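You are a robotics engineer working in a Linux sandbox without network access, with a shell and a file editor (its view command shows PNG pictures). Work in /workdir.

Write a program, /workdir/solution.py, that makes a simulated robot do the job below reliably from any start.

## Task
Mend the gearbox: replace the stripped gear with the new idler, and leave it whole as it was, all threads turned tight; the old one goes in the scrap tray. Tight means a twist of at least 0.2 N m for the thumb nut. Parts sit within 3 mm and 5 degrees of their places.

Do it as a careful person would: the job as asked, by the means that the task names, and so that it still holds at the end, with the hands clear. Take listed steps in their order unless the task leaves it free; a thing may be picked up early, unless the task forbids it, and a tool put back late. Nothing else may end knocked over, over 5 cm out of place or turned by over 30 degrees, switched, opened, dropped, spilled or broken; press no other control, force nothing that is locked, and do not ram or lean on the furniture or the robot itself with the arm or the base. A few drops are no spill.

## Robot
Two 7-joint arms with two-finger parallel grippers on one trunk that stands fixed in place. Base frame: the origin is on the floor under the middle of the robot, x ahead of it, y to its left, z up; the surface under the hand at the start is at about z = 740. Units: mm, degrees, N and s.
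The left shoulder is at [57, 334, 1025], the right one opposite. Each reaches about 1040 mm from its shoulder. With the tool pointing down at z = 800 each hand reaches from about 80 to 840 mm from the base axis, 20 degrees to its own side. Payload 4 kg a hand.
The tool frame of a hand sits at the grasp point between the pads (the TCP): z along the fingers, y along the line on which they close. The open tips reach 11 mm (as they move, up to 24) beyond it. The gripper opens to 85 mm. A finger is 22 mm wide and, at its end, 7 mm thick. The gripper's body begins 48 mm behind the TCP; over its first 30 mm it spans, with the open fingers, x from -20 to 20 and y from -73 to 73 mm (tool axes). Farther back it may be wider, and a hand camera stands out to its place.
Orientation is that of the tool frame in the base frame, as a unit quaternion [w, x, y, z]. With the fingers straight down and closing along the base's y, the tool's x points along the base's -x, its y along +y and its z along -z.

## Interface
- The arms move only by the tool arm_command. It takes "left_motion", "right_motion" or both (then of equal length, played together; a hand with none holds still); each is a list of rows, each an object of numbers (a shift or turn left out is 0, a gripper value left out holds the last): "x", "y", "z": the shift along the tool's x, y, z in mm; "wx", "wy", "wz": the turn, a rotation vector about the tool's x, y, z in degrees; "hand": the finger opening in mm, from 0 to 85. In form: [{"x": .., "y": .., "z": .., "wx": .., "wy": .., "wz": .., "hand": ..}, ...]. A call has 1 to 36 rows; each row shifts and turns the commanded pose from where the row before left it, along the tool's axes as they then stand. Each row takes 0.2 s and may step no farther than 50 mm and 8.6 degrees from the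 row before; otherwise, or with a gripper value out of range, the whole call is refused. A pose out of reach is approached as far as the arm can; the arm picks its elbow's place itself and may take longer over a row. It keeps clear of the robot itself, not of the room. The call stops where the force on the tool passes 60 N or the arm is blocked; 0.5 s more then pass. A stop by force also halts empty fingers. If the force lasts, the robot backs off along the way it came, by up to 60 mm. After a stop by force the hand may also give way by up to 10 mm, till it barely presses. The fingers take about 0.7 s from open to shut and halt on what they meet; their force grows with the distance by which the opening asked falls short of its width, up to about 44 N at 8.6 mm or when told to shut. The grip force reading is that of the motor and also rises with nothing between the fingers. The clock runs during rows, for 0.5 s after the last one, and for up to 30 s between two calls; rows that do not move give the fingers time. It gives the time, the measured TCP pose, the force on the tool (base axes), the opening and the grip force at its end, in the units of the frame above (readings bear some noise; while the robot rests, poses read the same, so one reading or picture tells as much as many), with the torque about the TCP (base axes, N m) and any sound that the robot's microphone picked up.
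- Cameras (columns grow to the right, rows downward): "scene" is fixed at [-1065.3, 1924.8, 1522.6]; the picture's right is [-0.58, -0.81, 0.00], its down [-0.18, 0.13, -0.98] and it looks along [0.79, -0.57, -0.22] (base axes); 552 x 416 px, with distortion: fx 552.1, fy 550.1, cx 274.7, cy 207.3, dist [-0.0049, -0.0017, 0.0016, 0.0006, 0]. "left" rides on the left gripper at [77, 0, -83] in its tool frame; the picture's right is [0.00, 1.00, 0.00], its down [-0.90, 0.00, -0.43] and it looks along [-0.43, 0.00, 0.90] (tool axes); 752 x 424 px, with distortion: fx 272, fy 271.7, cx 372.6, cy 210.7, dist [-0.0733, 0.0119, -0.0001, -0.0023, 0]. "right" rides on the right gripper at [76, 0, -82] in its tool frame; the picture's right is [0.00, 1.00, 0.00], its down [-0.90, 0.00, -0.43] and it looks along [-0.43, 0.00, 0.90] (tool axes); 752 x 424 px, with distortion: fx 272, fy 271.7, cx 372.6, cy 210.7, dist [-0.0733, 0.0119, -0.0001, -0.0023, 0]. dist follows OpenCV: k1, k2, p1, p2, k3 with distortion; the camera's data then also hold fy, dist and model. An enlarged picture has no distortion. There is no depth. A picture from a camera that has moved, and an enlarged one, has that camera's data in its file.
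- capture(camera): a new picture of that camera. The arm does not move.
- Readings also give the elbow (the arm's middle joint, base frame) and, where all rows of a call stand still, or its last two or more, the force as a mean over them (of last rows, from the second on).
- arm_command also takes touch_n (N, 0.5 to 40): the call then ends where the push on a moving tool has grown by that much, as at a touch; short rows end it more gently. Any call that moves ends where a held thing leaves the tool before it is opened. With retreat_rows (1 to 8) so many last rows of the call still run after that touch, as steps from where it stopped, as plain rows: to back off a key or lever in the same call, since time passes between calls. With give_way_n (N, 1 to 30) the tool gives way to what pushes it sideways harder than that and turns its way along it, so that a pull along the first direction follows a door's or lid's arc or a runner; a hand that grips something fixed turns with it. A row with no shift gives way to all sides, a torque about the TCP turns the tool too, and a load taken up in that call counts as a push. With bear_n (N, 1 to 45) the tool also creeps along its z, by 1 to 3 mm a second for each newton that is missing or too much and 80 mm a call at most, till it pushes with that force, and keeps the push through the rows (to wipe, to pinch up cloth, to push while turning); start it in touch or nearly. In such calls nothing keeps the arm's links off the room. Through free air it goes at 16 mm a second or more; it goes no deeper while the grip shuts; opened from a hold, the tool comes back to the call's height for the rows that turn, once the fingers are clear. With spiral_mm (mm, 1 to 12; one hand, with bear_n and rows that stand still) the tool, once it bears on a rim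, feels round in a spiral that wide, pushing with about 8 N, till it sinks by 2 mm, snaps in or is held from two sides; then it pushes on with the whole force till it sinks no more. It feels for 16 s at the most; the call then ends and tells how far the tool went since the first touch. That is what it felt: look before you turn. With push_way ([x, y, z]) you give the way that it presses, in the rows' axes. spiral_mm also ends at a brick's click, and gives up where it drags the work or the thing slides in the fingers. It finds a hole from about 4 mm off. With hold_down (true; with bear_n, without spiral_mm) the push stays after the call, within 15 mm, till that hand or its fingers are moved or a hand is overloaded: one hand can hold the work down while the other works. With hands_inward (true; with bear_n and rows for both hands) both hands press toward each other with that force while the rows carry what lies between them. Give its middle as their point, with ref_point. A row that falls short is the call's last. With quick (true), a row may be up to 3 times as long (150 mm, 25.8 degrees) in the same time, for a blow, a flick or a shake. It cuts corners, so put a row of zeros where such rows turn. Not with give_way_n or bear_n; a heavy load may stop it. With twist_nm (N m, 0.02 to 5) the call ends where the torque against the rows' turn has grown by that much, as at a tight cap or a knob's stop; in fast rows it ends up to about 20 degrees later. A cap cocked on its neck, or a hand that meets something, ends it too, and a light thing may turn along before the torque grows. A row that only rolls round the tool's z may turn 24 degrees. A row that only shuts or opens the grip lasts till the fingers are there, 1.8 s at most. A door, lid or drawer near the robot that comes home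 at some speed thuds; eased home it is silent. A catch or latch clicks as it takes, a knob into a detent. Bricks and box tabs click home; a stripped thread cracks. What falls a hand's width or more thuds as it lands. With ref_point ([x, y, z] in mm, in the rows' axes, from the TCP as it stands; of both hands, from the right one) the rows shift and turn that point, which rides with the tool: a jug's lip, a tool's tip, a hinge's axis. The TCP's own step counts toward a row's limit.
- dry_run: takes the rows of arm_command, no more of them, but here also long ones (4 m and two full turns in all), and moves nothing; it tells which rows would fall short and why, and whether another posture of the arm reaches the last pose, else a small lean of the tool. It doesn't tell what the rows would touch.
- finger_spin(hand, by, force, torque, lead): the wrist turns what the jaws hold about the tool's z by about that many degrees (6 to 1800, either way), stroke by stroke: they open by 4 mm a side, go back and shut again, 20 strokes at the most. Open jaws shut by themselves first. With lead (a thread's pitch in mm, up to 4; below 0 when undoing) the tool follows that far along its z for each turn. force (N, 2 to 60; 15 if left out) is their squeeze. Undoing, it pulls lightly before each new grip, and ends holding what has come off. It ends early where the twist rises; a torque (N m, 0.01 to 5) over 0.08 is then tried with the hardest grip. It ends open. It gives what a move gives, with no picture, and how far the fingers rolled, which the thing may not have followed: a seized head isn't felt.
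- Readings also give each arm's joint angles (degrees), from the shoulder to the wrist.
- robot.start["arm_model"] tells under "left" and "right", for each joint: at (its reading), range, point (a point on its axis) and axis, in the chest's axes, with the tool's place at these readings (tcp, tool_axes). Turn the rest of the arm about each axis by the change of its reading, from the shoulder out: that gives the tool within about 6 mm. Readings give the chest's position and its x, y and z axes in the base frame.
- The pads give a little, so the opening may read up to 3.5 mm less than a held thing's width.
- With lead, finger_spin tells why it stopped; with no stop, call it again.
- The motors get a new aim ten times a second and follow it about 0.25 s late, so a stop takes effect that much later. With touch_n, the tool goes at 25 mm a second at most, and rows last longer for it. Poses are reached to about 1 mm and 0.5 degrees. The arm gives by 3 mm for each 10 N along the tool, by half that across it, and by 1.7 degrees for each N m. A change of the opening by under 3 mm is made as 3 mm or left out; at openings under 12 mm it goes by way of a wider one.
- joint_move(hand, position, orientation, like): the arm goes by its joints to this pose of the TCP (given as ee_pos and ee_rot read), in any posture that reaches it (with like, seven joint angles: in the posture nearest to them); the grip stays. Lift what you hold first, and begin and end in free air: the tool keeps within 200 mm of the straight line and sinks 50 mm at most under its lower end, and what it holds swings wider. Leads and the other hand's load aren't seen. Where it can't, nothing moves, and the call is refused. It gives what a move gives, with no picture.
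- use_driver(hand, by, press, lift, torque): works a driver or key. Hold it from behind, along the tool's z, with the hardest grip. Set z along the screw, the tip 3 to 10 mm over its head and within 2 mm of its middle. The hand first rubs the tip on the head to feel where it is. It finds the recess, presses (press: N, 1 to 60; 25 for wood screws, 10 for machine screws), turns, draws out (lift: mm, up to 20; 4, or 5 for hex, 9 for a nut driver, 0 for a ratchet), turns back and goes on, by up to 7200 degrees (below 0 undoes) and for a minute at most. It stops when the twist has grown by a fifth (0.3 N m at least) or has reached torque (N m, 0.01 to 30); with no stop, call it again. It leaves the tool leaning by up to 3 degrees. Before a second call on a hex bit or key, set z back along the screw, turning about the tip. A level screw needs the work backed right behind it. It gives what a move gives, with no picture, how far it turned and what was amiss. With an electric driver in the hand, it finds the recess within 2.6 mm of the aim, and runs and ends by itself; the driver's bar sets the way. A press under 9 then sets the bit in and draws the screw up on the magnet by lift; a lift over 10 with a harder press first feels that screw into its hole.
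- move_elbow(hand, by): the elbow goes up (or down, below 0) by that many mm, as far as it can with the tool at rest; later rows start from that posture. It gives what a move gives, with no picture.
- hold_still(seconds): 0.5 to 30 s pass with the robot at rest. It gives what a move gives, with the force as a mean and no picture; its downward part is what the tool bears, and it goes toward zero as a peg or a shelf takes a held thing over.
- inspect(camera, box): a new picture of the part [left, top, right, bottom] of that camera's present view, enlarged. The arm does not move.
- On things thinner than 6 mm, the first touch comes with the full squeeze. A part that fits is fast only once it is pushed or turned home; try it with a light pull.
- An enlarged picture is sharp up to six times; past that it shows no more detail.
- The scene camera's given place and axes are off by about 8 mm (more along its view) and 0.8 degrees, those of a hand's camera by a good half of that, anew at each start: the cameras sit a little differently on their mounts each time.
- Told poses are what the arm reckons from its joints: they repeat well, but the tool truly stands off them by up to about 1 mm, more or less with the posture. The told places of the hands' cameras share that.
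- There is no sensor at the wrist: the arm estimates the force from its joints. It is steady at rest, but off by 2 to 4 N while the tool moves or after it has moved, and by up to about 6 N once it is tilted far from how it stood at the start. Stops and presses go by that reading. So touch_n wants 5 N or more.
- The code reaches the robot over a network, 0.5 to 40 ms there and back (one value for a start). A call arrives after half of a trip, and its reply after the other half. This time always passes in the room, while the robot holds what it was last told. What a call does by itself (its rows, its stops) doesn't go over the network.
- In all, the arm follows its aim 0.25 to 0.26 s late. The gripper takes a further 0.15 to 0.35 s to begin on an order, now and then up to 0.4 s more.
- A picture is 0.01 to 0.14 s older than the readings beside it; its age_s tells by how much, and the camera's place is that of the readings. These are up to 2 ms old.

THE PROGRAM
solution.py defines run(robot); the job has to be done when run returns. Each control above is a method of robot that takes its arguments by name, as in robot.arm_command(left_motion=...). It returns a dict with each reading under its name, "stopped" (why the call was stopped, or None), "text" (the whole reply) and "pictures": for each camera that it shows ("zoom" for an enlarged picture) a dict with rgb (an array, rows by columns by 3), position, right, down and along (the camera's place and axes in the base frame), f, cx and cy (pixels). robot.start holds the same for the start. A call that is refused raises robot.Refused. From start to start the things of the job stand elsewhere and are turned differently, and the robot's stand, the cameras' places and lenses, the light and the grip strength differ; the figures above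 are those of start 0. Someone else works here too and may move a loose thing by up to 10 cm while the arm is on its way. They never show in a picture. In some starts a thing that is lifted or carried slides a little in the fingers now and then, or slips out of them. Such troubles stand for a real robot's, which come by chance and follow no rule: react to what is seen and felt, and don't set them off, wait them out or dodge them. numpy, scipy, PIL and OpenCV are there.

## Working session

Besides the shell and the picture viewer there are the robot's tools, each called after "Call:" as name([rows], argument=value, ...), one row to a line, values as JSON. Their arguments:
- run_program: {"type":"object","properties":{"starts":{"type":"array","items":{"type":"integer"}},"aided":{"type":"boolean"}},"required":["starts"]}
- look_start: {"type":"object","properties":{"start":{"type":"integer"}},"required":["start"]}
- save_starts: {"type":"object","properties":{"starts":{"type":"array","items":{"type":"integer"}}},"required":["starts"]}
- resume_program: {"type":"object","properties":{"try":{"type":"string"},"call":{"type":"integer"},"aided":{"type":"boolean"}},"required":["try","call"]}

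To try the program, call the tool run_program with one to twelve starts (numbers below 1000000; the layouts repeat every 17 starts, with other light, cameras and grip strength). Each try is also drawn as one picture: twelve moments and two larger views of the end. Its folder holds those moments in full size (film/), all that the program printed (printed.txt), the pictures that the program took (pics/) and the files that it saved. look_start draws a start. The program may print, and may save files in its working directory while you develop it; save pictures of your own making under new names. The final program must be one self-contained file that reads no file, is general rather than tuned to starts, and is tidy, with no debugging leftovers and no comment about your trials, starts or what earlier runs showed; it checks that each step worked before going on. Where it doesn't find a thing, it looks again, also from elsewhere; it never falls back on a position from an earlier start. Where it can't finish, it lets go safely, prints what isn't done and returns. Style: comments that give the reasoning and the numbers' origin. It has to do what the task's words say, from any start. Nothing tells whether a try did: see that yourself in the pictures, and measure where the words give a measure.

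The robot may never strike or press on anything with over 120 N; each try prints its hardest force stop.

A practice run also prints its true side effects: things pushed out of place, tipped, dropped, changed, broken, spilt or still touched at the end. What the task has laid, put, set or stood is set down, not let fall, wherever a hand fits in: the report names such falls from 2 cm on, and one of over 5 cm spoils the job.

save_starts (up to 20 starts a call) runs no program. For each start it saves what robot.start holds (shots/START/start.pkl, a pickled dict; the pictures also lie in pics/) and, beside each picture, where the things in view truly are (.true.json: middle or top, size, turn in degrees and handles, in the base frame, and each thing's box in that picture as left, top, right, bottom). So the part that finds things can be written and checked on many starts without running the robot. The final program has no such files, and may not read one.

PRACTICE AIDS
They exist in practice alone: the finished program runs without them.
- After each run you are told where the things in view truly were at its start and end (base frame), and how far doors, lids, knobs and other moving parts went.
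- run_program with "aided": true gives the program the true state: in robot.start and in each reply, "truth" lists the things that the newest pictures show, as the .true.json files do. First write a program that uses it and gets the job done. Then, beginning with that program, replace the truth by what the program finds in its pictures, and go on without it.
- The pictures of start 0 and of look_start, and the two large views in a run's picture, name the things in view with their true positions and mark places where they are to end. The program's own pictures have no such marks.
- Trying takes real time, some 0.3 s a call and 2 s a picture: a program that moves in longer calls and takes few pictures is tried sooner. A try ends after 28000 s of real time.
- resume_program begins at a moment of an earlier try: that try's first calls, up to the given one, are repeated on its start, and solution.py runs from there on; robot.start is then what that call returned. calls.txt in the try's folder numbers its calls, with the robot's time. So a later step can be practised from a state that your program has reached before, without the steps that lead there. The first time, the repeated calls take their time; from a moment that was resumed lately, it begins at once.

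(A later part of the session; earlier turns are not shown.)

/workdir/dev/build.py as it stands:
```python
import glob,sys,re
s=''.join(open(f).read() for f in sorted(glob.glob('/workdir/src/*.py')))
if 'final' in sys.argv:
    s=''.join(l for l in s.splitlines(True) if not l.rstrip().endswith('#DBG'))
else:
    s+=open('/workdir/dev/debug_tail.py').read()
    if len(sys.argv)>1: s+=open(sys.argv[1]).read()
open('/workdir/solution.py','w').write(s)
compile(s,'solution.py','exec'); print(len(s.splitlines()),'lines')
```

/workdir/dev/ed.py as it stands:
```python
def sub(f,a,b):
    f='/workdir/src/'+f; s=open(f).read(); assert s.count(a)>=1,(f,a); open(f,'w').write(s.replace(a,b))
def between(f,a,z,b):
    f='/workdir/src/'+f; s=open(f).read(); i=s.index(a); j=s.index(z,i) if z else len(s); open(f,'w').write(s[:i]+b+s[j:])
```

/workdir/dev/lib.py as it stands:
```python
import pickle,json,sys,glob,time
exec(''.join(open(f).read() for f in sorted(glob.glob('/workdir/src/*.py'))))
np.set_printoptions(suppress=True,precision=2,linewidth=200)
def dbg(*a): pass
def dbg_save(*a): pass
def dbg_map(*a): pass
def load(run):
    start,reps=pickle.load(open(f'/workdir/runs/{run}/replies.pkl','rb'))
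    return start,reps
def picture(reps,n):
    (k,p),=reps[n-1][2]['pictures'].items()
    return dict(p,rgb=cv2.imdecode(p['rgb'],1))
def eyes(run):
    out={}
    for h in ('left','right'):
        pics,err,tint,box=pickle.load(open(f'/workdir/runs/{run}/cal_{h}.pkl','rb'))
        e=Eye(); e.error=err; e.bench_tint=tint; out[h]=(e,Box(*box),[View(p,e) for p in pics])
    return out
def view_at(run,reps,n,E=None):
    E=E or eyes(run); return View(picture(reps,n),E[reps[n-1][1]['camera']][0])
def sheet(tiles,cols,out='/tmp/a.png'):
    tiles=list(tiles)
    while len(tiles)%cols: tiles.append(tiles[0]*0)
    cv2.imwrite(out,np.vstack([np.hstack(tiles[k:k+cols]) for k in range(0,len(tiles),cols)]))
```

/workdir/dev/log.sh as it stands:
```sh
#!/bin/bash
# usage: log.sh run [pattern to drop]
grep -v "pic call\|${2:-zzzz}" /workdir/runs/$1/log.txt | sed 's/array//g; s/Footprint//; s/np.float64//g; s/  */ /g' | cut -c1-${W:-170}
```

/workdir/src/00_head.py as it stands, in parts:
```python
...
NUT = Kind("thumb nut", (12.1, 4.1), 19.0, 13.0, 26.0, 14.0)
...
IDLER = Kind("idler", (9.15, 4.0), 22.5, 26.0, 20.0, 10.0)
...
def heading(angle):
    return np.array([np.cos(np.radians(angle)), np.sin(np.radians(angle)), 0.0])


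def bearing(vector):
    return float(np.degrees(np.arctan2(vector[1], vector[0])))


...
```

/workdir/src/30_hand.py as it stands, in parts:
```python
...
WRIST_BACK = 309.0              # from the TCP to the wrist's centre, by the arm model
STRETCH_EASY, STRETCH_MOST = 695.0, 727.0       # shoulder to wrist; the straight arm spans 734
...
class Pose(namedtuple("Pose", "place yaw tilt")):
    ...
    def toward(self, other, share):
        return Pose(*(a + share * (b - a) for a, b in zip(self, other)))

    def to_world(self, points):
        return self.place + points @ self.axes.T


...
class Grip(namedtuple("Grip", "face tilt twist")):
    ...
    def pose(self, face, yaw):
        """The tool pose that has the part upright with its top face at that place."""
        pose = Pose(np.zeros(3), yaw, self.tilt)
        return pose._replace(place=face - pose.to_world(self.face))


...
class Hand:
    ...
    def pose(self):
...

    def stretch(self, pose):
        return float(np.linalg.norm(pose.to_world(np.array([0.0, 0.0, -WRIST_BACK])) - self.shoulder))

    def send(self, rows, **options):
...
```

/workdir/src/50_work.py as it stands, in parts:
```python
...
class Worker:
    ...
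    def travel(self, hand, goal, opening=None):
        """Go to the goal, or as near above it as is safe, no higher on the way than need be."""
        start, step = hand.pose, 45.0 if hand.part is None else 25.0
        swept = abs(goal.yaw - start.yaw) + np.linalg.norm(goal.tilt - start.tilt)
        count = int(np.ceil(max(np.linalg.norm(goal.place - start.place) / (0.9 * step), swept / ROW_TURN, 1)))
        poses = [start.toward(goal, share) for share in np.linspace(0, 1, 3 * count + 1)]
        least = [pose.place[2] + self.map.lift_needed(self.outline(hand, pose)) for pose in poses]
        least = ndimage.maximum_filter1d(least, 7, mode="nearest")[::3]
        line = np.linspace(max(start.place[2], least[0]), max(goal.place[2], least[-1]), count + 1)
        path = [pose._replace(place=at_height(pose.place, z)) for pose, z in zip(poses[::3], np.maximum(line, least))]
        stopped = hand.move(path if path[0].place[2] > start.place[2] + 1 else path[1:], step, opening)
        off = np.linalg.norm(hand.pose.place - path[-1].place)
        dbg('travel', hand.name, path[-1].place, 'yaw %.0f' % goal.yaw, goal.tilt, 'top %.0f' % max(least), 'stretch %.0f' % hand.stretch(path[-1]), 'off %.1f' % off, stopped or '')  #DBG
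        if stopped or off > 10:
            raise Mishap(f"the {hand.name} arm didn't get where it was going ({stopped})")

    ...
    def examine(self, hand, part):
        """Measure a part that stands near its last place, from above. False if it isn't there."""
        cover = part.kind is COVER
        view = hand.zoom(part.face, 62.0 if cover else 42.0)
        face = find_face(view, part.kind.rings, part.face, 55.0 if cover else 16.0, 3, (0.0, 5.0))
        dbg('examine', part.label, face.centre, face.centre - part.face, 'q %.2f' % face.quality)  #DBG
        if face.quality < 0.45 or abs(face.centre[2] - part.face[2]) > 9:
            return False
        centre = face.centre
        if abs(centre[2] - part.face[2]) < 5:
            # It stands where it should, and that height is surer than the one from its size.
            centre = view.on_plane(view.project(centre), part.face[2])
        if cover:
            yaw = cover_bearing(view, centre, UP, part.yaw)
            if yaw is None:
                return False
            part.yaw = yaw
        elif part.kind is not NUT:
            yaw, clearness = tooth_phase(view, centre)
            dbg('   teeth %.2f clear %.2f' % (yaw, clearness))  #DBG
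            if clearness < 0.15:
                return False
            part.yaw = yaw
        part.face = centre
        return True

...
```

```bash
cd /workdir && dev/log.sh 013_start1 "stroke\|bush\|travel" | head -120
```

```text
 0 ===== find the gearbox and calibrate the cameras
 0 gearbox Box(middle=([632., -37., 740.]), yaw=92.0) 4.9598917961120605
 0 tray (middle=([ 644., -264., 740.]), yaw=90, half=(55.0, 45.0), height=25.0) 1.0
 0 idler (middle=([720., 92., 750.]), yaw=0.0, half=(26.0, 26.0), height=22.5)
 7 tray (middle=([ 644., -264., 740.]), yaw=90, half=(55.0, 45.0), height=25.0) 1.0
 7 idler (middle=([720., 92., 750.]), yaw=0.0, half=(26.0, 26.0), height=22.5)
 23 calibrated right [ 0.23 2.82 -2.49 0.25 0.79 0.16] Box(middle=([630.44, -35.83, 740.63]), yaw=89.66255321796896) 6 [0.1 0.1 0.2 0.1 0.1 0.3 0.2 0.4 0.2 0.3 0.3 0.2 0.
 33 tray (middle=([ 640., -260., 740.]), yaw=90, half=(55.0, 45.0), height=25.0) 0.9994094371795654
 33 idler (middle=([724., 108., 750.]), yaw=0.0, half=(26.0, 26.0), height=22.5)
 50 calibrated left [-0.53 -4.48 2.16 -0.32 0.23 0.01] Box(middle=([629.46, -34.48, 739.93]), yaw=90.24422500244303) 6 [0.4 0.1 0.4 0.4 0.4 0.4 0.3 0.1 0.3 0.6 0. 0.1]
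 50 tray (middle=([ 640., -260., 740.]), yaw=90, half=(55.0, 45.0), height=25.0) 0.999462366104126
 50 idler (middle=([724., 108., 750.]), yaw=0.0, half=(26.0, 26.0), height=22.5)
 50 ===== take the first thumb nut off
 63 nut rise 0.99 by size [-0.55 0.37 1.33] q 0.99
 159 pull 2.7
 169 set down thumb nut 1 [588. 136. 758.93] above -0.1 True
 172 ===== take the second thumb nut off
 185 nut rise 0.62 by size [ 0.25 -0.99 1.26] q 1.00
 282 pull 3.4
 289 set down thumb nut 2 [ 540. -188. 759.63] above -0.7 True
 292 ===== take the cover off
 294 examine cover [629.95 -22.45 810.13] [ 0.55 -1.37 2.2 ] q 0.95
 299 close cover [0.24 0.06 0.17] w 22.0 force 47.3 False
 307 set down cover [540.08 -6.6 758.63] above -1.0 True
 310 ===== put the stripped gear in the scrap tray
 312 examine stripped gear [630.19 -22.45 791.48] [ 0.79 -1.37 2.04] q 0.75
 312 teeth 7.25 clear 0.79
 313 examine stripped gear [629.78 -22.71 791.93] [-1.47 -0.52 2.5 ] q 0.74
 313 teeth 7.26 clear 0.78
 318 close stripped gear [-0.13 -0.14 0.37] w 19.7 force 47.8 False
 324 tray (middle=([ 640., -260., 740.]), yaw=84, half=(55.0, 45.0), height=25.0) 0.6460095643997192
 329 set down stripped gear [ 640. -260. 766.43] above 0.3 True
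 331 ===== fit the new idler
 338 examine idler [721.74 111.45 764.64] [-2.26 3.45 2.21] q 0.40
 345 candidates idler [(np.float32(0.42), ([724., 108.])), (np.float32(0.34), ([824., 113.])), (np.float32(0.29), ([844., -72.])), (np.float32(0.25), ([829., 38.])), (np.
 350 examine idler [722.2 111.45 763.94] [-1.8 3.45 1.5 ] q 0.40
 363 candidates idler [(np.float32(0.84), ([722., 103.])), (np.float32(0.5), ([ 849., -172.])), (np.float32(0.45), ([839., 398.])), (np.float32(0.44), ([829., 108.])), (n
 371 examine idler [722.17 111.39 764.4 ] [0.67 8.39 1.97] q 0.50
 371 teeth 5.07 clear 0.77
 372 examine idler [722.17 111.36 764.62] [-1.17 -0.15 2.19] q 0.47
 372 teeth 5.01 clear 0.77
 377 close idler [0.66 0.14 0.07] w 19.7 force 47.6 False
 381 grip idler [1.63 0.16 1.29] tilt 1.7 q 0.78 w 19.7
 381 teeth in hand 5.99 (expected 7.15) clear 0.47
 387 lowered idler 7.0 above 0.6 off before [0.44 0.47] after [0.24 0.47] yaw off 0.4
 389 seated? idler [-0.2 0.82 1.12] q 0.64
 389 ===== put the cover back
 391 examine cover [537.77 -5.22 758. ] [-2.9 1.6 -0.63] q 0.94
 396 close cover [-0.22 0.43 0.97] w 22.0 force 48.3 False
 400 grip cover [-0.67 0.49 1.3 ] tilt 0.2 q 0.97 w 22.0
 406 lowered cover 7.0 above 0.8 off before [0.55 0.27] after [-0.05 0.47] yaw off -0.1
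 408 seated? cover [0.04 0.23 1.12] q 1.00
 408 ===== screw the first thumb nut tight
 411 examine thumb nut 1 [587.09 135.41 760.7 ] [-0.59 0.09 1.77] q 0.79
 417 close thumb nut 1 [ 0.04 -0.4 -0.43] w 25.5 force 47.8 False
 420 call 179 ['stopped in row 7 (left hand): the held thing left the tool; the commanded pose is now the measured one']
 420 MISHAP the thumb nut slipped out of the fingers
 424 examine thumb nut 1 [593.07 128.29 763.93] [-4.42 13.12 5. ] q 0.00
 433 candidates thumb nut 1 [(np.float32(0.85), ([575., 173.])), (np.float32(0.35), ([635., 3.]))]
 438 examine thumb nut 1 [575.85 175.44 759.04] [0.86 2.77 0.11] q 0.54
 443 close thumb nut 1 [ 0.29 0.56 -0.63] w 25.5 force 48.4 False
 452 grip thumb nut 1 [-0.71 0.19 -0.37] tilt 1.2 q 0.53 w 25.5
 456 lowered thumb nut 1 7.0 above 0.4 off before [0.39 0.5 ] after [ 0.49 -0.4 ] yaw off -0.1
 466 pull 0.0
 474 MISHAP the nut is not to be seen on its stud
 482 nut rise 5.65 by size [ 0.77 -0.04 5.73] q 0.51
 549 nut rise 1.32 by size [0.73 0.02 1.43] q 0.52
 572 nut rise 0.18 by size [ 0.7 -0.36 0.08] q 0.51
 594 nut rise 0.51 by size [ 0.56 -0.11 0.53] q 0.53
 595 ===== screw the second thumb nut tight
 604 examine thumb nut 2 [ 540.72 -188.36 760.48] [-0.3 -0.28 0.84] q 1.00
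 610 close thumb nut 2 [-0.48 -0.66 -0.33] w 26.1 force 48.1 False
 613 grip thumb nut 2 [ 0. 0.03 -0.58] tilt 0.0 q 1.00 w 26.1
 618 lowered thumb nut 2 7.0 above 1.0 off before [ 0.59 -0.25] after [-0.21 0.05] yaw off -0.4
 628 pull 0.0
 635 nut rise 6.04 by size [-0.46 -0.05 6.33] q 1.00
 711 nut rise 1.00 by size [-0.42 -0.04 1.26] q 1.00
 733 nut rise 1.00 by size [-0.35 -0.03 1.22] q 0.97
 735 ===== check the result and take the hands away
```

```bash
cd /workdir && ls runs/013_start1 runs/013_start1/film; cat runs/013_start1/printed.txt | head -30; grep "pic call" runs/013_start1/log.txt | tr -s ' ' | tr '\n' ';'; echo; grep "pic call" runs/013_start5/log.txt | tr -s ' ' | tr '\n' ';'
```

```text
runs/013_start1:
cal_left.pkl
cal_right.pkl
calls.txt
film
film.png
log.txt
map.png
pics
printed.txt
replies.pkl
solution.py

runs/013_start1/film:
00_0s.png
01_30s.png
02_74s.png
03_96s.png
04_125s.png
05_169s.png
06_241s.png
07_307s.png
08_387s.png
09_481s.png
10_662s.png
11_738s.png
Trying again: the thumb nut slipped out of the fingers.
Trying again: the nut is not to be seen on its stud.
Done: the new idler is in, the gearbox is closed and tight, the stripped gear is in the tray.
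time 738.1 calls 296 cpu 13
 7 pic call 3 capture; 9 pic call 5 capture; 13 pic call 7 capture; 15 pic call 9 capture; 18 pic call 11 capture; 22 pic call 13 capture; 23 pic call 15 capture; 33 pic call 18 capture; 36 pic call 20 capture; 40 pic call 22 capture; 42 pic call 24 capture; 45 pic call 26 capture; 48 pic call 28 capture; 50 pic call 30 capture; 63 pic call 35 inspect; 185 pic call 72 inspect; 294 pic call 105 inspect; 312 pic call 115 inspect; 313 pic call 117 inspect; 324 pic call 123 capture; 338 pic call 130 inspect; 340 pic call 132 capture; 345 pic call 134 capture; 350 pic call 136 inspect; 358 pic call 139 capture; 363 pic call 141 capture; 371 pic call 144 inspect; 372 pic call 146 inspect; 381 pic call 152 inspect; 389 pic call 158 inspect; 391 pic call 160 inspect; 400 pic call 166 inspect; 408 pic call 172 inspect; 411 pic call 174 inspect; 424 pic call 183 inspect; 428 pic call 185 capture; 433 pic call 187 capture; 438 pic call 189 inspect; 452 pic call 195 inspect; 474 pic call 205 inspect; 482 pic call 212 inspect; 549 pic call 231 inspect; 572 pic call 238 inspect; 594 pic call 245 inspect; 604 pic call 249 inspect; 613 pic call 255 inspect; 635 pic call 265 inspect; 711 pic call 287 inspect; 733 pic call 294 inspect;
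 6 pic call 3 capture; 8 pic call 5 capture; 12 pic call 7 capture; 14 pic call 9 capture; 17 pic call 11 capture; 20 pic call 13 capture; 22 pic call 15 capture; 32 pic call 18 capture; 35 pic call 20 capture; 38 pic call 22 capture; 40 pic call 24 capture; 43 pic call 26 capture; 47 pic call 28 capture; 48 pic call 30 capture; 62 pic call 35 inspect; 184 pic call 72 inspect; 288 pic call 104 inspect; 289 pic call 106 capture; 294 pic call 108 capture; 297 pic call 110 inspect; 300 pic call 112 capture; 306 pic call 114 capture; 309 pic call 116 inspect;
```

```bash
cd /workdir && cat > /tmp/v.py <<'E'
exec(open('/workdir/dev/lib.py').read())
s,r=load('013_start1'); s5,r5=load('013_start5')
t=[]
for n in (174,189,195,245,130):
    t.append(cv2.resize(picture(r,n)['rgb'][...,::-1],(500,282)))
t.append(cv2.resize(picture(r5,110)['rgb'][...,::-1],(500,282)))
sheet(t,3)
print(r[178][2]['text']); print(r[178][1])
E
python3 /tmp/v.py
```

```text
time: 420.0
left_ee_pos: [597.5, 115.1, 816.5]
left_ee_rot: [-0.003, 0.906, -0.423, -0.002]
left_wrist_force: [0.4, 0.7, -0.6]
left_wrist_torque: [0.27, -0.11, -0.09]
left_grip_width: 0.0
left_grasp_force: 38.8
left_joint angles: [37.3, 51.4, 30.2, 75.4, -26.5, 60.3, 46.7]
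left_elbow: [327.1, 135.0, 1285.2]
right_ee_pos: [331.1, -470.1, 1100.9]
right_ee_rot: [0.003, 0.472, 0.882, -0.002]
right_wrist_force: [-0.3, 1.1, 1.4]
right_wrist_torque: [-0.14, 0.0, -0.02]
right_grip_width: 85.3
right_grasp_force: 0.1
right_joint angles: [-92.7, 35.7, -110.7, 96.2, 33.7, 96.6, 105.9]
right_elbow: [34.8, -570.0, 1369.9]
left joints allow a turn about the tool's z of: [180.0, -240.0]
chest position: [-0.1, -0.0, 1024.8]
chest axes: [[1.0, 0.0, 0.0], [0.0, 1.0, 0.0], [0.0, 0.0, 1.0]]
stopped in row 7 (left hand): the held thing left the tool; the commanded pose is now the measured one
{'left_motion': [{'x': -0.038754661059398295, 'y': -0.07750932211879655, 'z': -13.699635645384635, 'wx': 0.0, 'wy': 0.0, 'wz': 0.0}, {'x': -0.038754661059398295, 'y': -0.07750932211879655, 'z': -13.699635645384635, 'wx': 0.0, 'wy': 0.0, 'wz': 0.0}, {'x': 4.362199022145643, 'y': -2.0737801066850126, 'z': -2.4506652311062505, 'wx': -0.038934450889063124, 'wy': -0.0374187167123401, 'wz': -8.249843135371645}, {'x': 4.612908483094687, 'y': -1.4248427297568502, 'z': -2.454791811273588, 'wx': -0.037767573444046965, 'wy': -0.03508496182230786, 'wz': -8.249858814907954}, {'x': 4.768008386877693, 'y': -0.7466853525435964, 'z': -2.458385917956086, 'wx': -0.03660069383964336, 'wy': -0.032751202613500646, 'wz': -8.24987366921474}, {'x': 4.82429563876364, 'y': -0.05332986561691659, 'z': -2.461388191627415, 'wx': -0.03543381219257436, 'wy': -0.030417439319362874, 'wz': -8.2498876982904}, {'x': 4.780612276665496, 'y': 0.6408872513740873, 'z': -2.463760155913191, 'wx': -0.034266928619563035, 'wy': -0.02808367217333978, 'wz': -8.249900902133604}, {'x': 4.637869443102894, 'y': 1.3216116657886832, 'z': -2.465484526057139, 'wx': -0.03310004323733174, 'wy': -0.025749901408877278, 'wz': -8.249913280743},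 {'x': 2.172817745659329, 'y': 0.9339911076709912, 'z': -14.714982194117608, 'wx': -0.016122944887828436, 'wy': -0.011994532565075045, 'wz': -4.1249609986977855}, {'x': 2.096778480555348, 'y': 1.091893091656297, 'z': -14.715144131068804, 'wx': -0.015831222918525626, 'wy': -0.011411088626469302, 'wz': -4.124963783886898}, {'x': 4.07354484310819, 'y': 2.595862524184165, 'z': -0.017036603352852054, 'wx': -0.030766267512102128, 'wy': -0.021082349958418095, 'wz': -8.249935562255514}, {'x': 3.658898833921741, 'y': 3.1535271162259098, 'z': -0.01691536241162682, 'wx': -0.029599377402550288, 'wy': -0.018748569739314488, 'wz': -8.249945465156424}, {'x': 3.1685385582010364, 'y': 3.645952025433509, 'z': -0.006826082184308342, 'wx': -0.028432485950671653, 'wy': -0.016414786835557225, 'wz': -8.249954542819031}, {'x': 2.605644369722535, 'y': 4.049007934297634, 'z': -4.911034544113627, 'wx': -0.02726559327318994, 'wy': -0.014081001480593736, 'wz': -8.249962795242494}, {'x': 2.0025414263826664, 'y': 4.395702322358066, 'z': -0.013748018942841275, 'wx': -0.026098699486828747, 'wy': -0.011747213907871477, 'wz': -8.249970222425961}, {'x': 1.351066389925804, 'y': 4.637567784601712, 'z': -0.012030478404683277, 'wx': -0.024931804708312057, 'wy': -0.009413424350838044, 'wz': -8.249976824368694}, {'x': 0.6716277268497551, 'y': 4.783447857206845, 'z': -0.01014263631924448, 'wx': -0.023764909054363778, 'wy': -0.007079633042941509, 'wz': -8.24998260107005}, {'x': -0.021712108686712476, 'y': 4.830323143991934, 'z': -0.008184626040498662, 'wx': -0.02259801264170792, 'wy': -0.004745840217629725, 'wz': -8.249987552529394}, {'x': -0.7146029228895203, 'y': 4.777223421081211, 'z': -0.006255143055360917, 'wx': -0.0214311155870686, 'wy': -0.0024120461083510436, 'wz': -8.249991678746282}, {'x': -1.3927037921605456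, 'y': 4.625247716606617, 'z': -0.004448197845005377, 'wx': -0.020264218007169956, 'wy': -7.82509485538895e-05, 'wz': -8.249994979720311}, {'x': -2.041979881869524, 'y': 4.377541561011871, 'z': -0.002850050459765125, 'wx': -0.019097320018736288, 'wy': 0.0022555450283134756, 'wz': -8.249997455451078}, {'x': -2.648992930690273, 'y': 4.0392318789242445, 'z': -0.001536413428656475, 'wx': -0.01793042173849186, 'wy': 0.0045893415888023075, 'wz': -8.249999105938413}, {'x': -3.2011793882680992, 'y': 3.6173208701726254, 'z': -0.0005705019855317977, 'wx': -0.016763523283160994, 'wy': 0.006923138499464157, 'wz': -8.249999931182119}, {}]}
```

View /tmp/a.png

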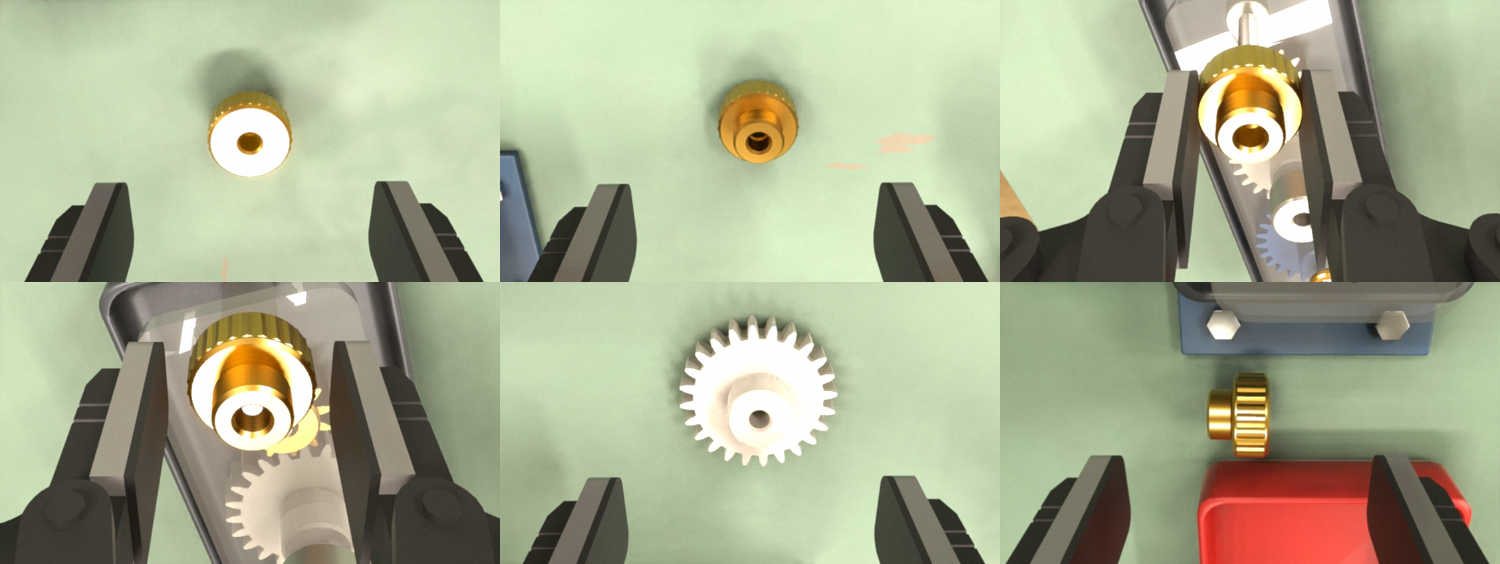

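```bash
cd /workdir && dev/log.sh 013_start8 "stroke\|bush" | sed -n '/fit the new/,/cover back/p'; for r in 012_start0 012_start2 012_start16 013_start3 013_start7 013_start9 013_start10 013_start15 013_start8; do echo $r; dev/log.sh $r "stroke\|bush\|travel" | grep "examine\|grip \|seated" | sed 's/\[[^]]*\]//g' | awk '{printf "%s %s:%s; ", $2,$3,($0 ~ / q /)? gensub(/.* q ([0-9.]+).*/,"\\1",1):""} END{print ""}'; done 2>&1 | cut -c1-330
```

```text
 332 ===== fit the new idler
 334 call 129 ['left hand out of reach, approached as far as the arm can: row 8 (row 8: joint 4 at its end (1 is at the shoulder); short by 6.0 mm and 4.0 degrees)']
 334 travel left [831.82 10.41 821.4 ] yaw 150 [ 0. 26. 0.] top 801 stretch 709 off 152.6 
 334 MISHAP the left arm didn't get where it was going (None)
 338 call 132 ['left hand out of reach, approached as far as the arm can: row 1 (row 1: joint 4 at its end (1 is at the shoulder); short by 11.0 mm and 7.0 degrees)']
 338 travel left [831.82 10.41 821.4 ] yaw 150 [ 0. 26. 0.] top 801 stretch 709 off 154.8 
 338 MISHAP the left arm didn't get where it was going (None)
 340 call 134 ['left hand out of reach, approached as far as the arm can: row 4 (row 4: joint 4 at its end (1 is at the shoulder); short by 8.0 mm and 0.0 degrees)']
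 342 call 135 ['left hand out of reach, approached as far as the arm can: row 2 (row 2: joint 4 at its end (1 is at the shoulder); short by 12.0 mm and 7.0 degrees)']
 342 travel left [831.82 10.41 821.4 ] yaw 150 [ 0. 26. 0.] top 801 stretch 709 off 151.5 
 342 MISHAP the left arm didn't get where it was going (None)
 344 call 136 ['left hand out of reach, approached as far as the arm can: row 2 (row 2: joint 4 at its end (1 is at the shoulder); short by 7.0 mm and 3.0 degrees)']
 344 travel left [831.82 10.41 821.4 ] yaw 150 [ 0. 26. 0.] top 802 stretch 709 off 137.9 
 344 MISHAP the left arm didn't get where it was going (None)
 348 travel left [831.82 10.41 821.4 ] yaw 150 [ 0. 26. 0.] top 802 stretch 709 off 0.8 
 348 examine idler [837.26 10.47 765.18] [1.26 2.47 2.18] q 0.91
 348 teeth 2.79 clear 0.88
 353 close idler [ 0.31 -0.26 -0.6 ] w 20.1 force 39.1 False
 359 travel left [494.41 -27.82 813.89] yaw 60 [ 0. 26. 0.] top 819 stretch 565 off 1.2 
 362 set down idler [492. -32. 763.01] above -0.8 True
 366 travel left [491.86 -31.62 819.01] yaw 45 [0. 0. 0.] top 801 stretch 577 off 0.8 
 366 examine idler [491.34 -32.01 764.23] [-0.52 -0.39 1.23] q 0.89
 366 teeth 2.36 clear 0.83
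 371 close idler [-0.21 -0.09 0.29] w 20.1 force 39.0 False
 376 travel left [628.7 70.44 860.5 ] yaw -10 [0. 0. 0.] top 860 stretch 646 off 0.6 
 376 grip idler [ 0.57 0.52 -0.69] tilt 0.5 q 0.78 w 20.1
 376 teeth in hand -7.06 (expected -7.08) clear 0.58
 381 lowered idler 7.0 above 0.9 off before [ 0.02 -0.25] after [-0.38 0.15] yaw off -0.2
 384 seated? idler [-1.05 0.03 1.78] q 0.74
 384 ===== put the cover back
012_start0
examine cover:1.00; examine stripped:0.67; examine stripped:0.68; examine idler:0.77; grip idler:0.83; seated? idler:0.80; examine cover:1.00; grip cover:0.97; seated? cover:0.90; examine thumb:1.00; grip thumb:1.00; examine thumb:0.83; grip thumb:1.00; grip thumb:1.00; 
012_start2
examine cover:0.72; examine stripped:0.58; examine stripped:0.60; examine idler:0.75; grip idler:0.77; grip idler:0.81; grip idler:0.83; grip idler:0.76; seated? idler:0.81; examine cover:0.95; grip cover:1.00; seated? cover:0.68; examine thumb:0.77; grip thumb:0.97; examine thumb:0.98; grip thumb:0.97; 
012_start16
examine cover:1.00; examine stripped:0.73; examine stripped:0.72; examine idler:0.72; examine idler:0.73; grip idler:0.86; seated? idler:0.79; examine cover:1.00; grip cover:1.00; seated? cover:1.00; examine thumb:0.98; grip thumb:0.99; examine thumb:1.00; grip thumb:1.00; 
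013_start3
examine cover:1.00; examine stripped:0.76; examine stripped:0.74; examine idler:0.47; grip idler:0.83; seated? idler:0.84; examine cover:0.99; grip cover:0.97; seated? cover:0.94; examine thumb:0.98; grip thumb:1.00; examine thumb:1.00; grip thumb:1.00; 
013_start7
examine cover:1.00; examine stripped:0.81; examine stripped:0.83; examine idler:0.76; grip idler:0.86; seated? idler:0.82; examine cover:1.00; grip cover:0.95; seated? cover:0.89; examine thumb:1.00; grip thumb:0.97; examine thumb:1.00; grip thumb:1.00; 
013_start9
examine cover:0.99; examine stripped:0.67; examine stripped:0.69; examine idler:0.69; grip idler:0.88; seated? idler:0.76; examine cover:1.00; grip cover:1.00; seated? cover:0.99; examine thumb:1.00; grip thumb:1.00; examine thumb:1.00; grip thumb:1.00; 
013_start10
examine cover:0.99; examine stripped:0.79; examine stripped:0.76; examine idler:0.70; grip idler:0.77; seated? idler:0.81; examine cover:0.97; grip cover:1.00; seated? cover:0.98; examine thumb:0.00; examine thumb:1.00; grip thumb:0.99; examine thumb:0.98; grip thumb:0.98; 
013_start15
examine cover:0.99; examine stripped:0.75; examine stripped:0.78; examine idler:0.70; grip idler:0.74; seated? idler:0.73; examine cover:0.88; grip cover:1.00; seated? cover:1.00; examine thumb:1.00; grip thumb:1.00; examine thumb:1.00; grip thumb:0.99; 
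013_start8
examine cover:0.90; examine stripped:0.69; examine stripped:0.67; examine idler:0.91; examine idler:0.89; grip idler:0.78; seated? idler:0.74; examine cover:0.90; grip cover:0.74; seated? cover:0.65; examine thumb:0.99; examine thumb:0.76; grip thumb:1.00; examine thumb:1.00; grip thumb:1.00; 
```

```bash
cd /workdir && cat > /tmp/v.py <<'E'
exec(open('/workdir/dev/lib.py').read())
s5,r5=load('013_start5')
for n in (98,99,100):
    print(r5[n-1][2]['time'], r5[n-1][2]['right_ee_pos'], r5[n-1][2]['right_grip_width'], r5[n-1][2].get('stopped'), len(r5[n-1][1]['right_motion']))
print([k for k in r5[99][2]])
t=[cv2.resize(picture(r5,n)['rgb'][...,::-1],(752,424)) for n in (9,106)]
sheet(t,2)
E
python3 /tmp/v.py; ls shots | head -30; cat shots/5/pics/000_right.true.json | head -c 2500
```

```text
280.6 [629.7, -119.7, 835.6] 25.5 None 4
281.7 [629.7, -119.7, 842.3] 25.5 None 3
283.9 [540.2, -188.2, 804.9] 0.0 stopped in row 9 (right hand): the held thing left the tool; the commanded pose is now the measured one 9
['stopped', 'text', 'time', 'left_ee_pos', 'left_ee_rot', 'left_wrist_force', 'left_wrist_torque', 'left_grip_width', 'left_grasp_force', 'left_joint angles', 'left_elbow', 'right_ee_pos', 'right_ee_rot', 'right_wrist_force', 'right_wrist_torque', 'right_grip_width', 'right_grasp_force', 'right_joint angles', 'right_elbow', "right joints allow a turn about the tool's z of", 'chest position', 'chest axes', 'stopped in row 9 (right hand)', 'pictures']
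0
1
10
11
12
13
14
15
16
2
3
4
5
6
7
8
9
{"time_s": 0.0, "things": [{"name": "output gear", "centre": [630.0, -72.0, 778.0], "size": [56.0, 56.0, 23.0], "yaw": -90.0, "tilt": 0, "foot_top_z": [767.0, 790.0], "box": [456, 210, 493, 244]}, {"name": "idler", "centre": [725.0, -50.0, 751.0], "size": [52.0, 52.0, 23.0], "yaw": 11.0, "tilt": 0, "foot_top_z": [740.0, 763.0], "box": [457, 252, 479, 278]}, {"name": "gearbox cover", "centre": [630.0, -35.0, 799.0], "size": [196.0, 50.0, 18.0], "yaw": -90.0, "tilt": 0, "foot_top_z": [790.0, 808.0], "box": [437, 218, 567, 249]}, {"name": "thumb nut", "centre": [630.0, 49.0, 805.0], "size": [26.0, 26.0, 19.0], "yaw": -90.0, "tilt": 0, "foot_top_z": [795.0, 814.0], "box": [550, 229, 571, 248]}, {"name": "thumb nut", "centre": [630.0, -119.0, 805.0], "size": [26.0, 26.0, 19.0], "yaw": -90.0, "tilt": 0, "foot_top_z": [795.0, 814.0], "box": [441, 231, 461, 249]}, {"name": "stripped gear", "centre": [630.0, -22.0, 778.0], "size": [52.0, 52.0, 23.0], "yaw": -83.0, "tilt": 0, "foot_top_z": [767.0, 790.0], "box": [489, 211, 522, 243]}, {"name": "steer scrap", "top": [640.0, -255.0, 744.0], "size": [104.0, 84.0], "yaw": -90.0}, {"name": "scrap tray", "centre": [640.0, -255.0, 752.0], "size": [110.0, 90.0, 25.0], "yaw": -90.0, "tilt": 0, "foot_top_z": [740.0, 765.0], "box": [322, 200, 393, 254]}, {"name": "drive shoe", "centre": [570.0, 335.0, 759.0], "size": [47.0, 47.0, 38.0], "yaw": -90.0, "tilt": 0, "foot_top_z": [740.0, 778.0], "box": [685, 173, 731, 203]}, {"name": "sampler barrel", "centre": [655.0, 305.0, 780.0], "size": [47.0, 47.0, 80.0], "yaw": -90.0, "tilt": 0, "foot_top_z": [740.0, 820.0], "box": [649, 217, 718, 263]}]}
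```

View /tmp/a.png

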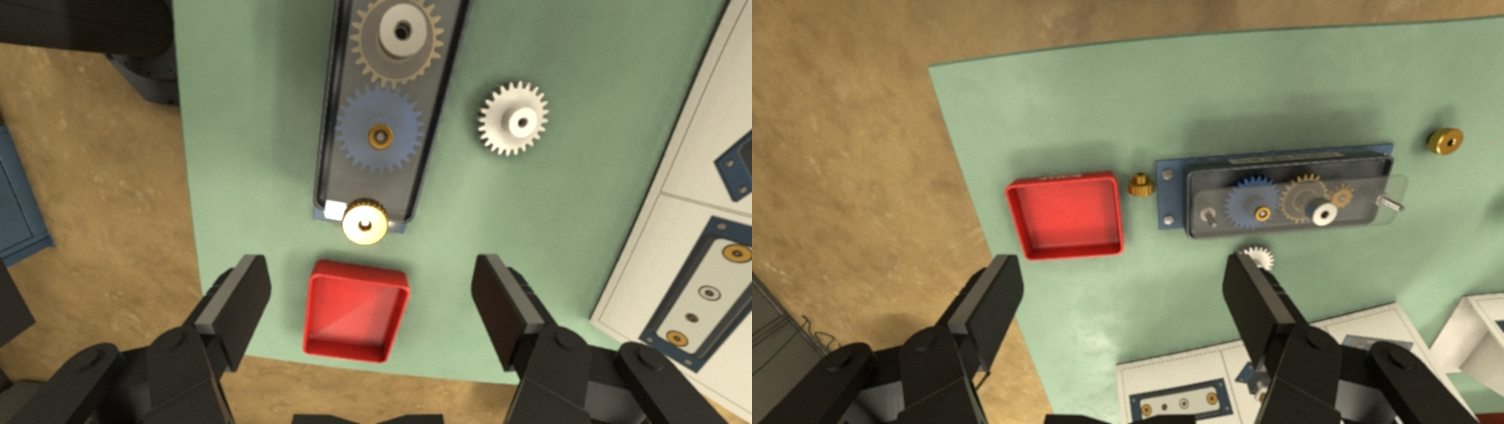

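```bash
cd /workdir && cat > /tmp/e.py <<'E'
exec(open('/workdir/dev/ed.py').read())
sub('30_hand.py','''    def stretch(self, pose):
        return float(np.linalg.norm(pose.to_world(np.array([0.0, 0.0, -WRIST_BACK])) - self.shoulder))
''','''    def arm(self, pose):
        """From the shoulder to the wrist."""
        return pose.to_world(np.array([0.0, 0.0, -WRIST_BACK])) - self.shoulder

    def stretch(self, pose):
        return float(np.linalg.norm(self.arm(pose)))

    def drawn_in(self, pose, limit):
        """The pose, shifted toward the shoulder till the arm's stretch is within the limit."""
        arm = self.arm(pose)
        excess = np.hypot(*arm[:2]) - np.sqrt(max(limit ** 2 - arm[2] ** 2, 0.0))
        return pose._replace(place=pose.place - max(excess, 0.0) * heading(bearing(arm)))
''')
sub('50_work.py','''        poses = [start.toward(goal, share) for share in np.linspace(0, 1, 3 * count + 1)]
''','''        # A leaning tool swings the wrist outward as it turns, at times farther than at either end.
        limit = max(STRETCH_EASY + 10, hand.stretch(start), hand.stretch(goal))
        poses = [hand.drawn_in(start.toward(goal, share), limit) for share in np.linspace(0, 1, 3 * count + 1)]
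''')
sub('50_work.py','''        if face.quality < 0.45 or abs(face.centre[2] - part.face[2]) > 9:''','''        if face.quality < (0.3 if part.kind is IDLER else 0.58 if part.kind is NUT else 0.45) or abs(face.centre[2] - part.face[2]) > 9:''')
E
python3 /tmp/e.py && python3 dev/build.py
```

```text
1638 lines
```

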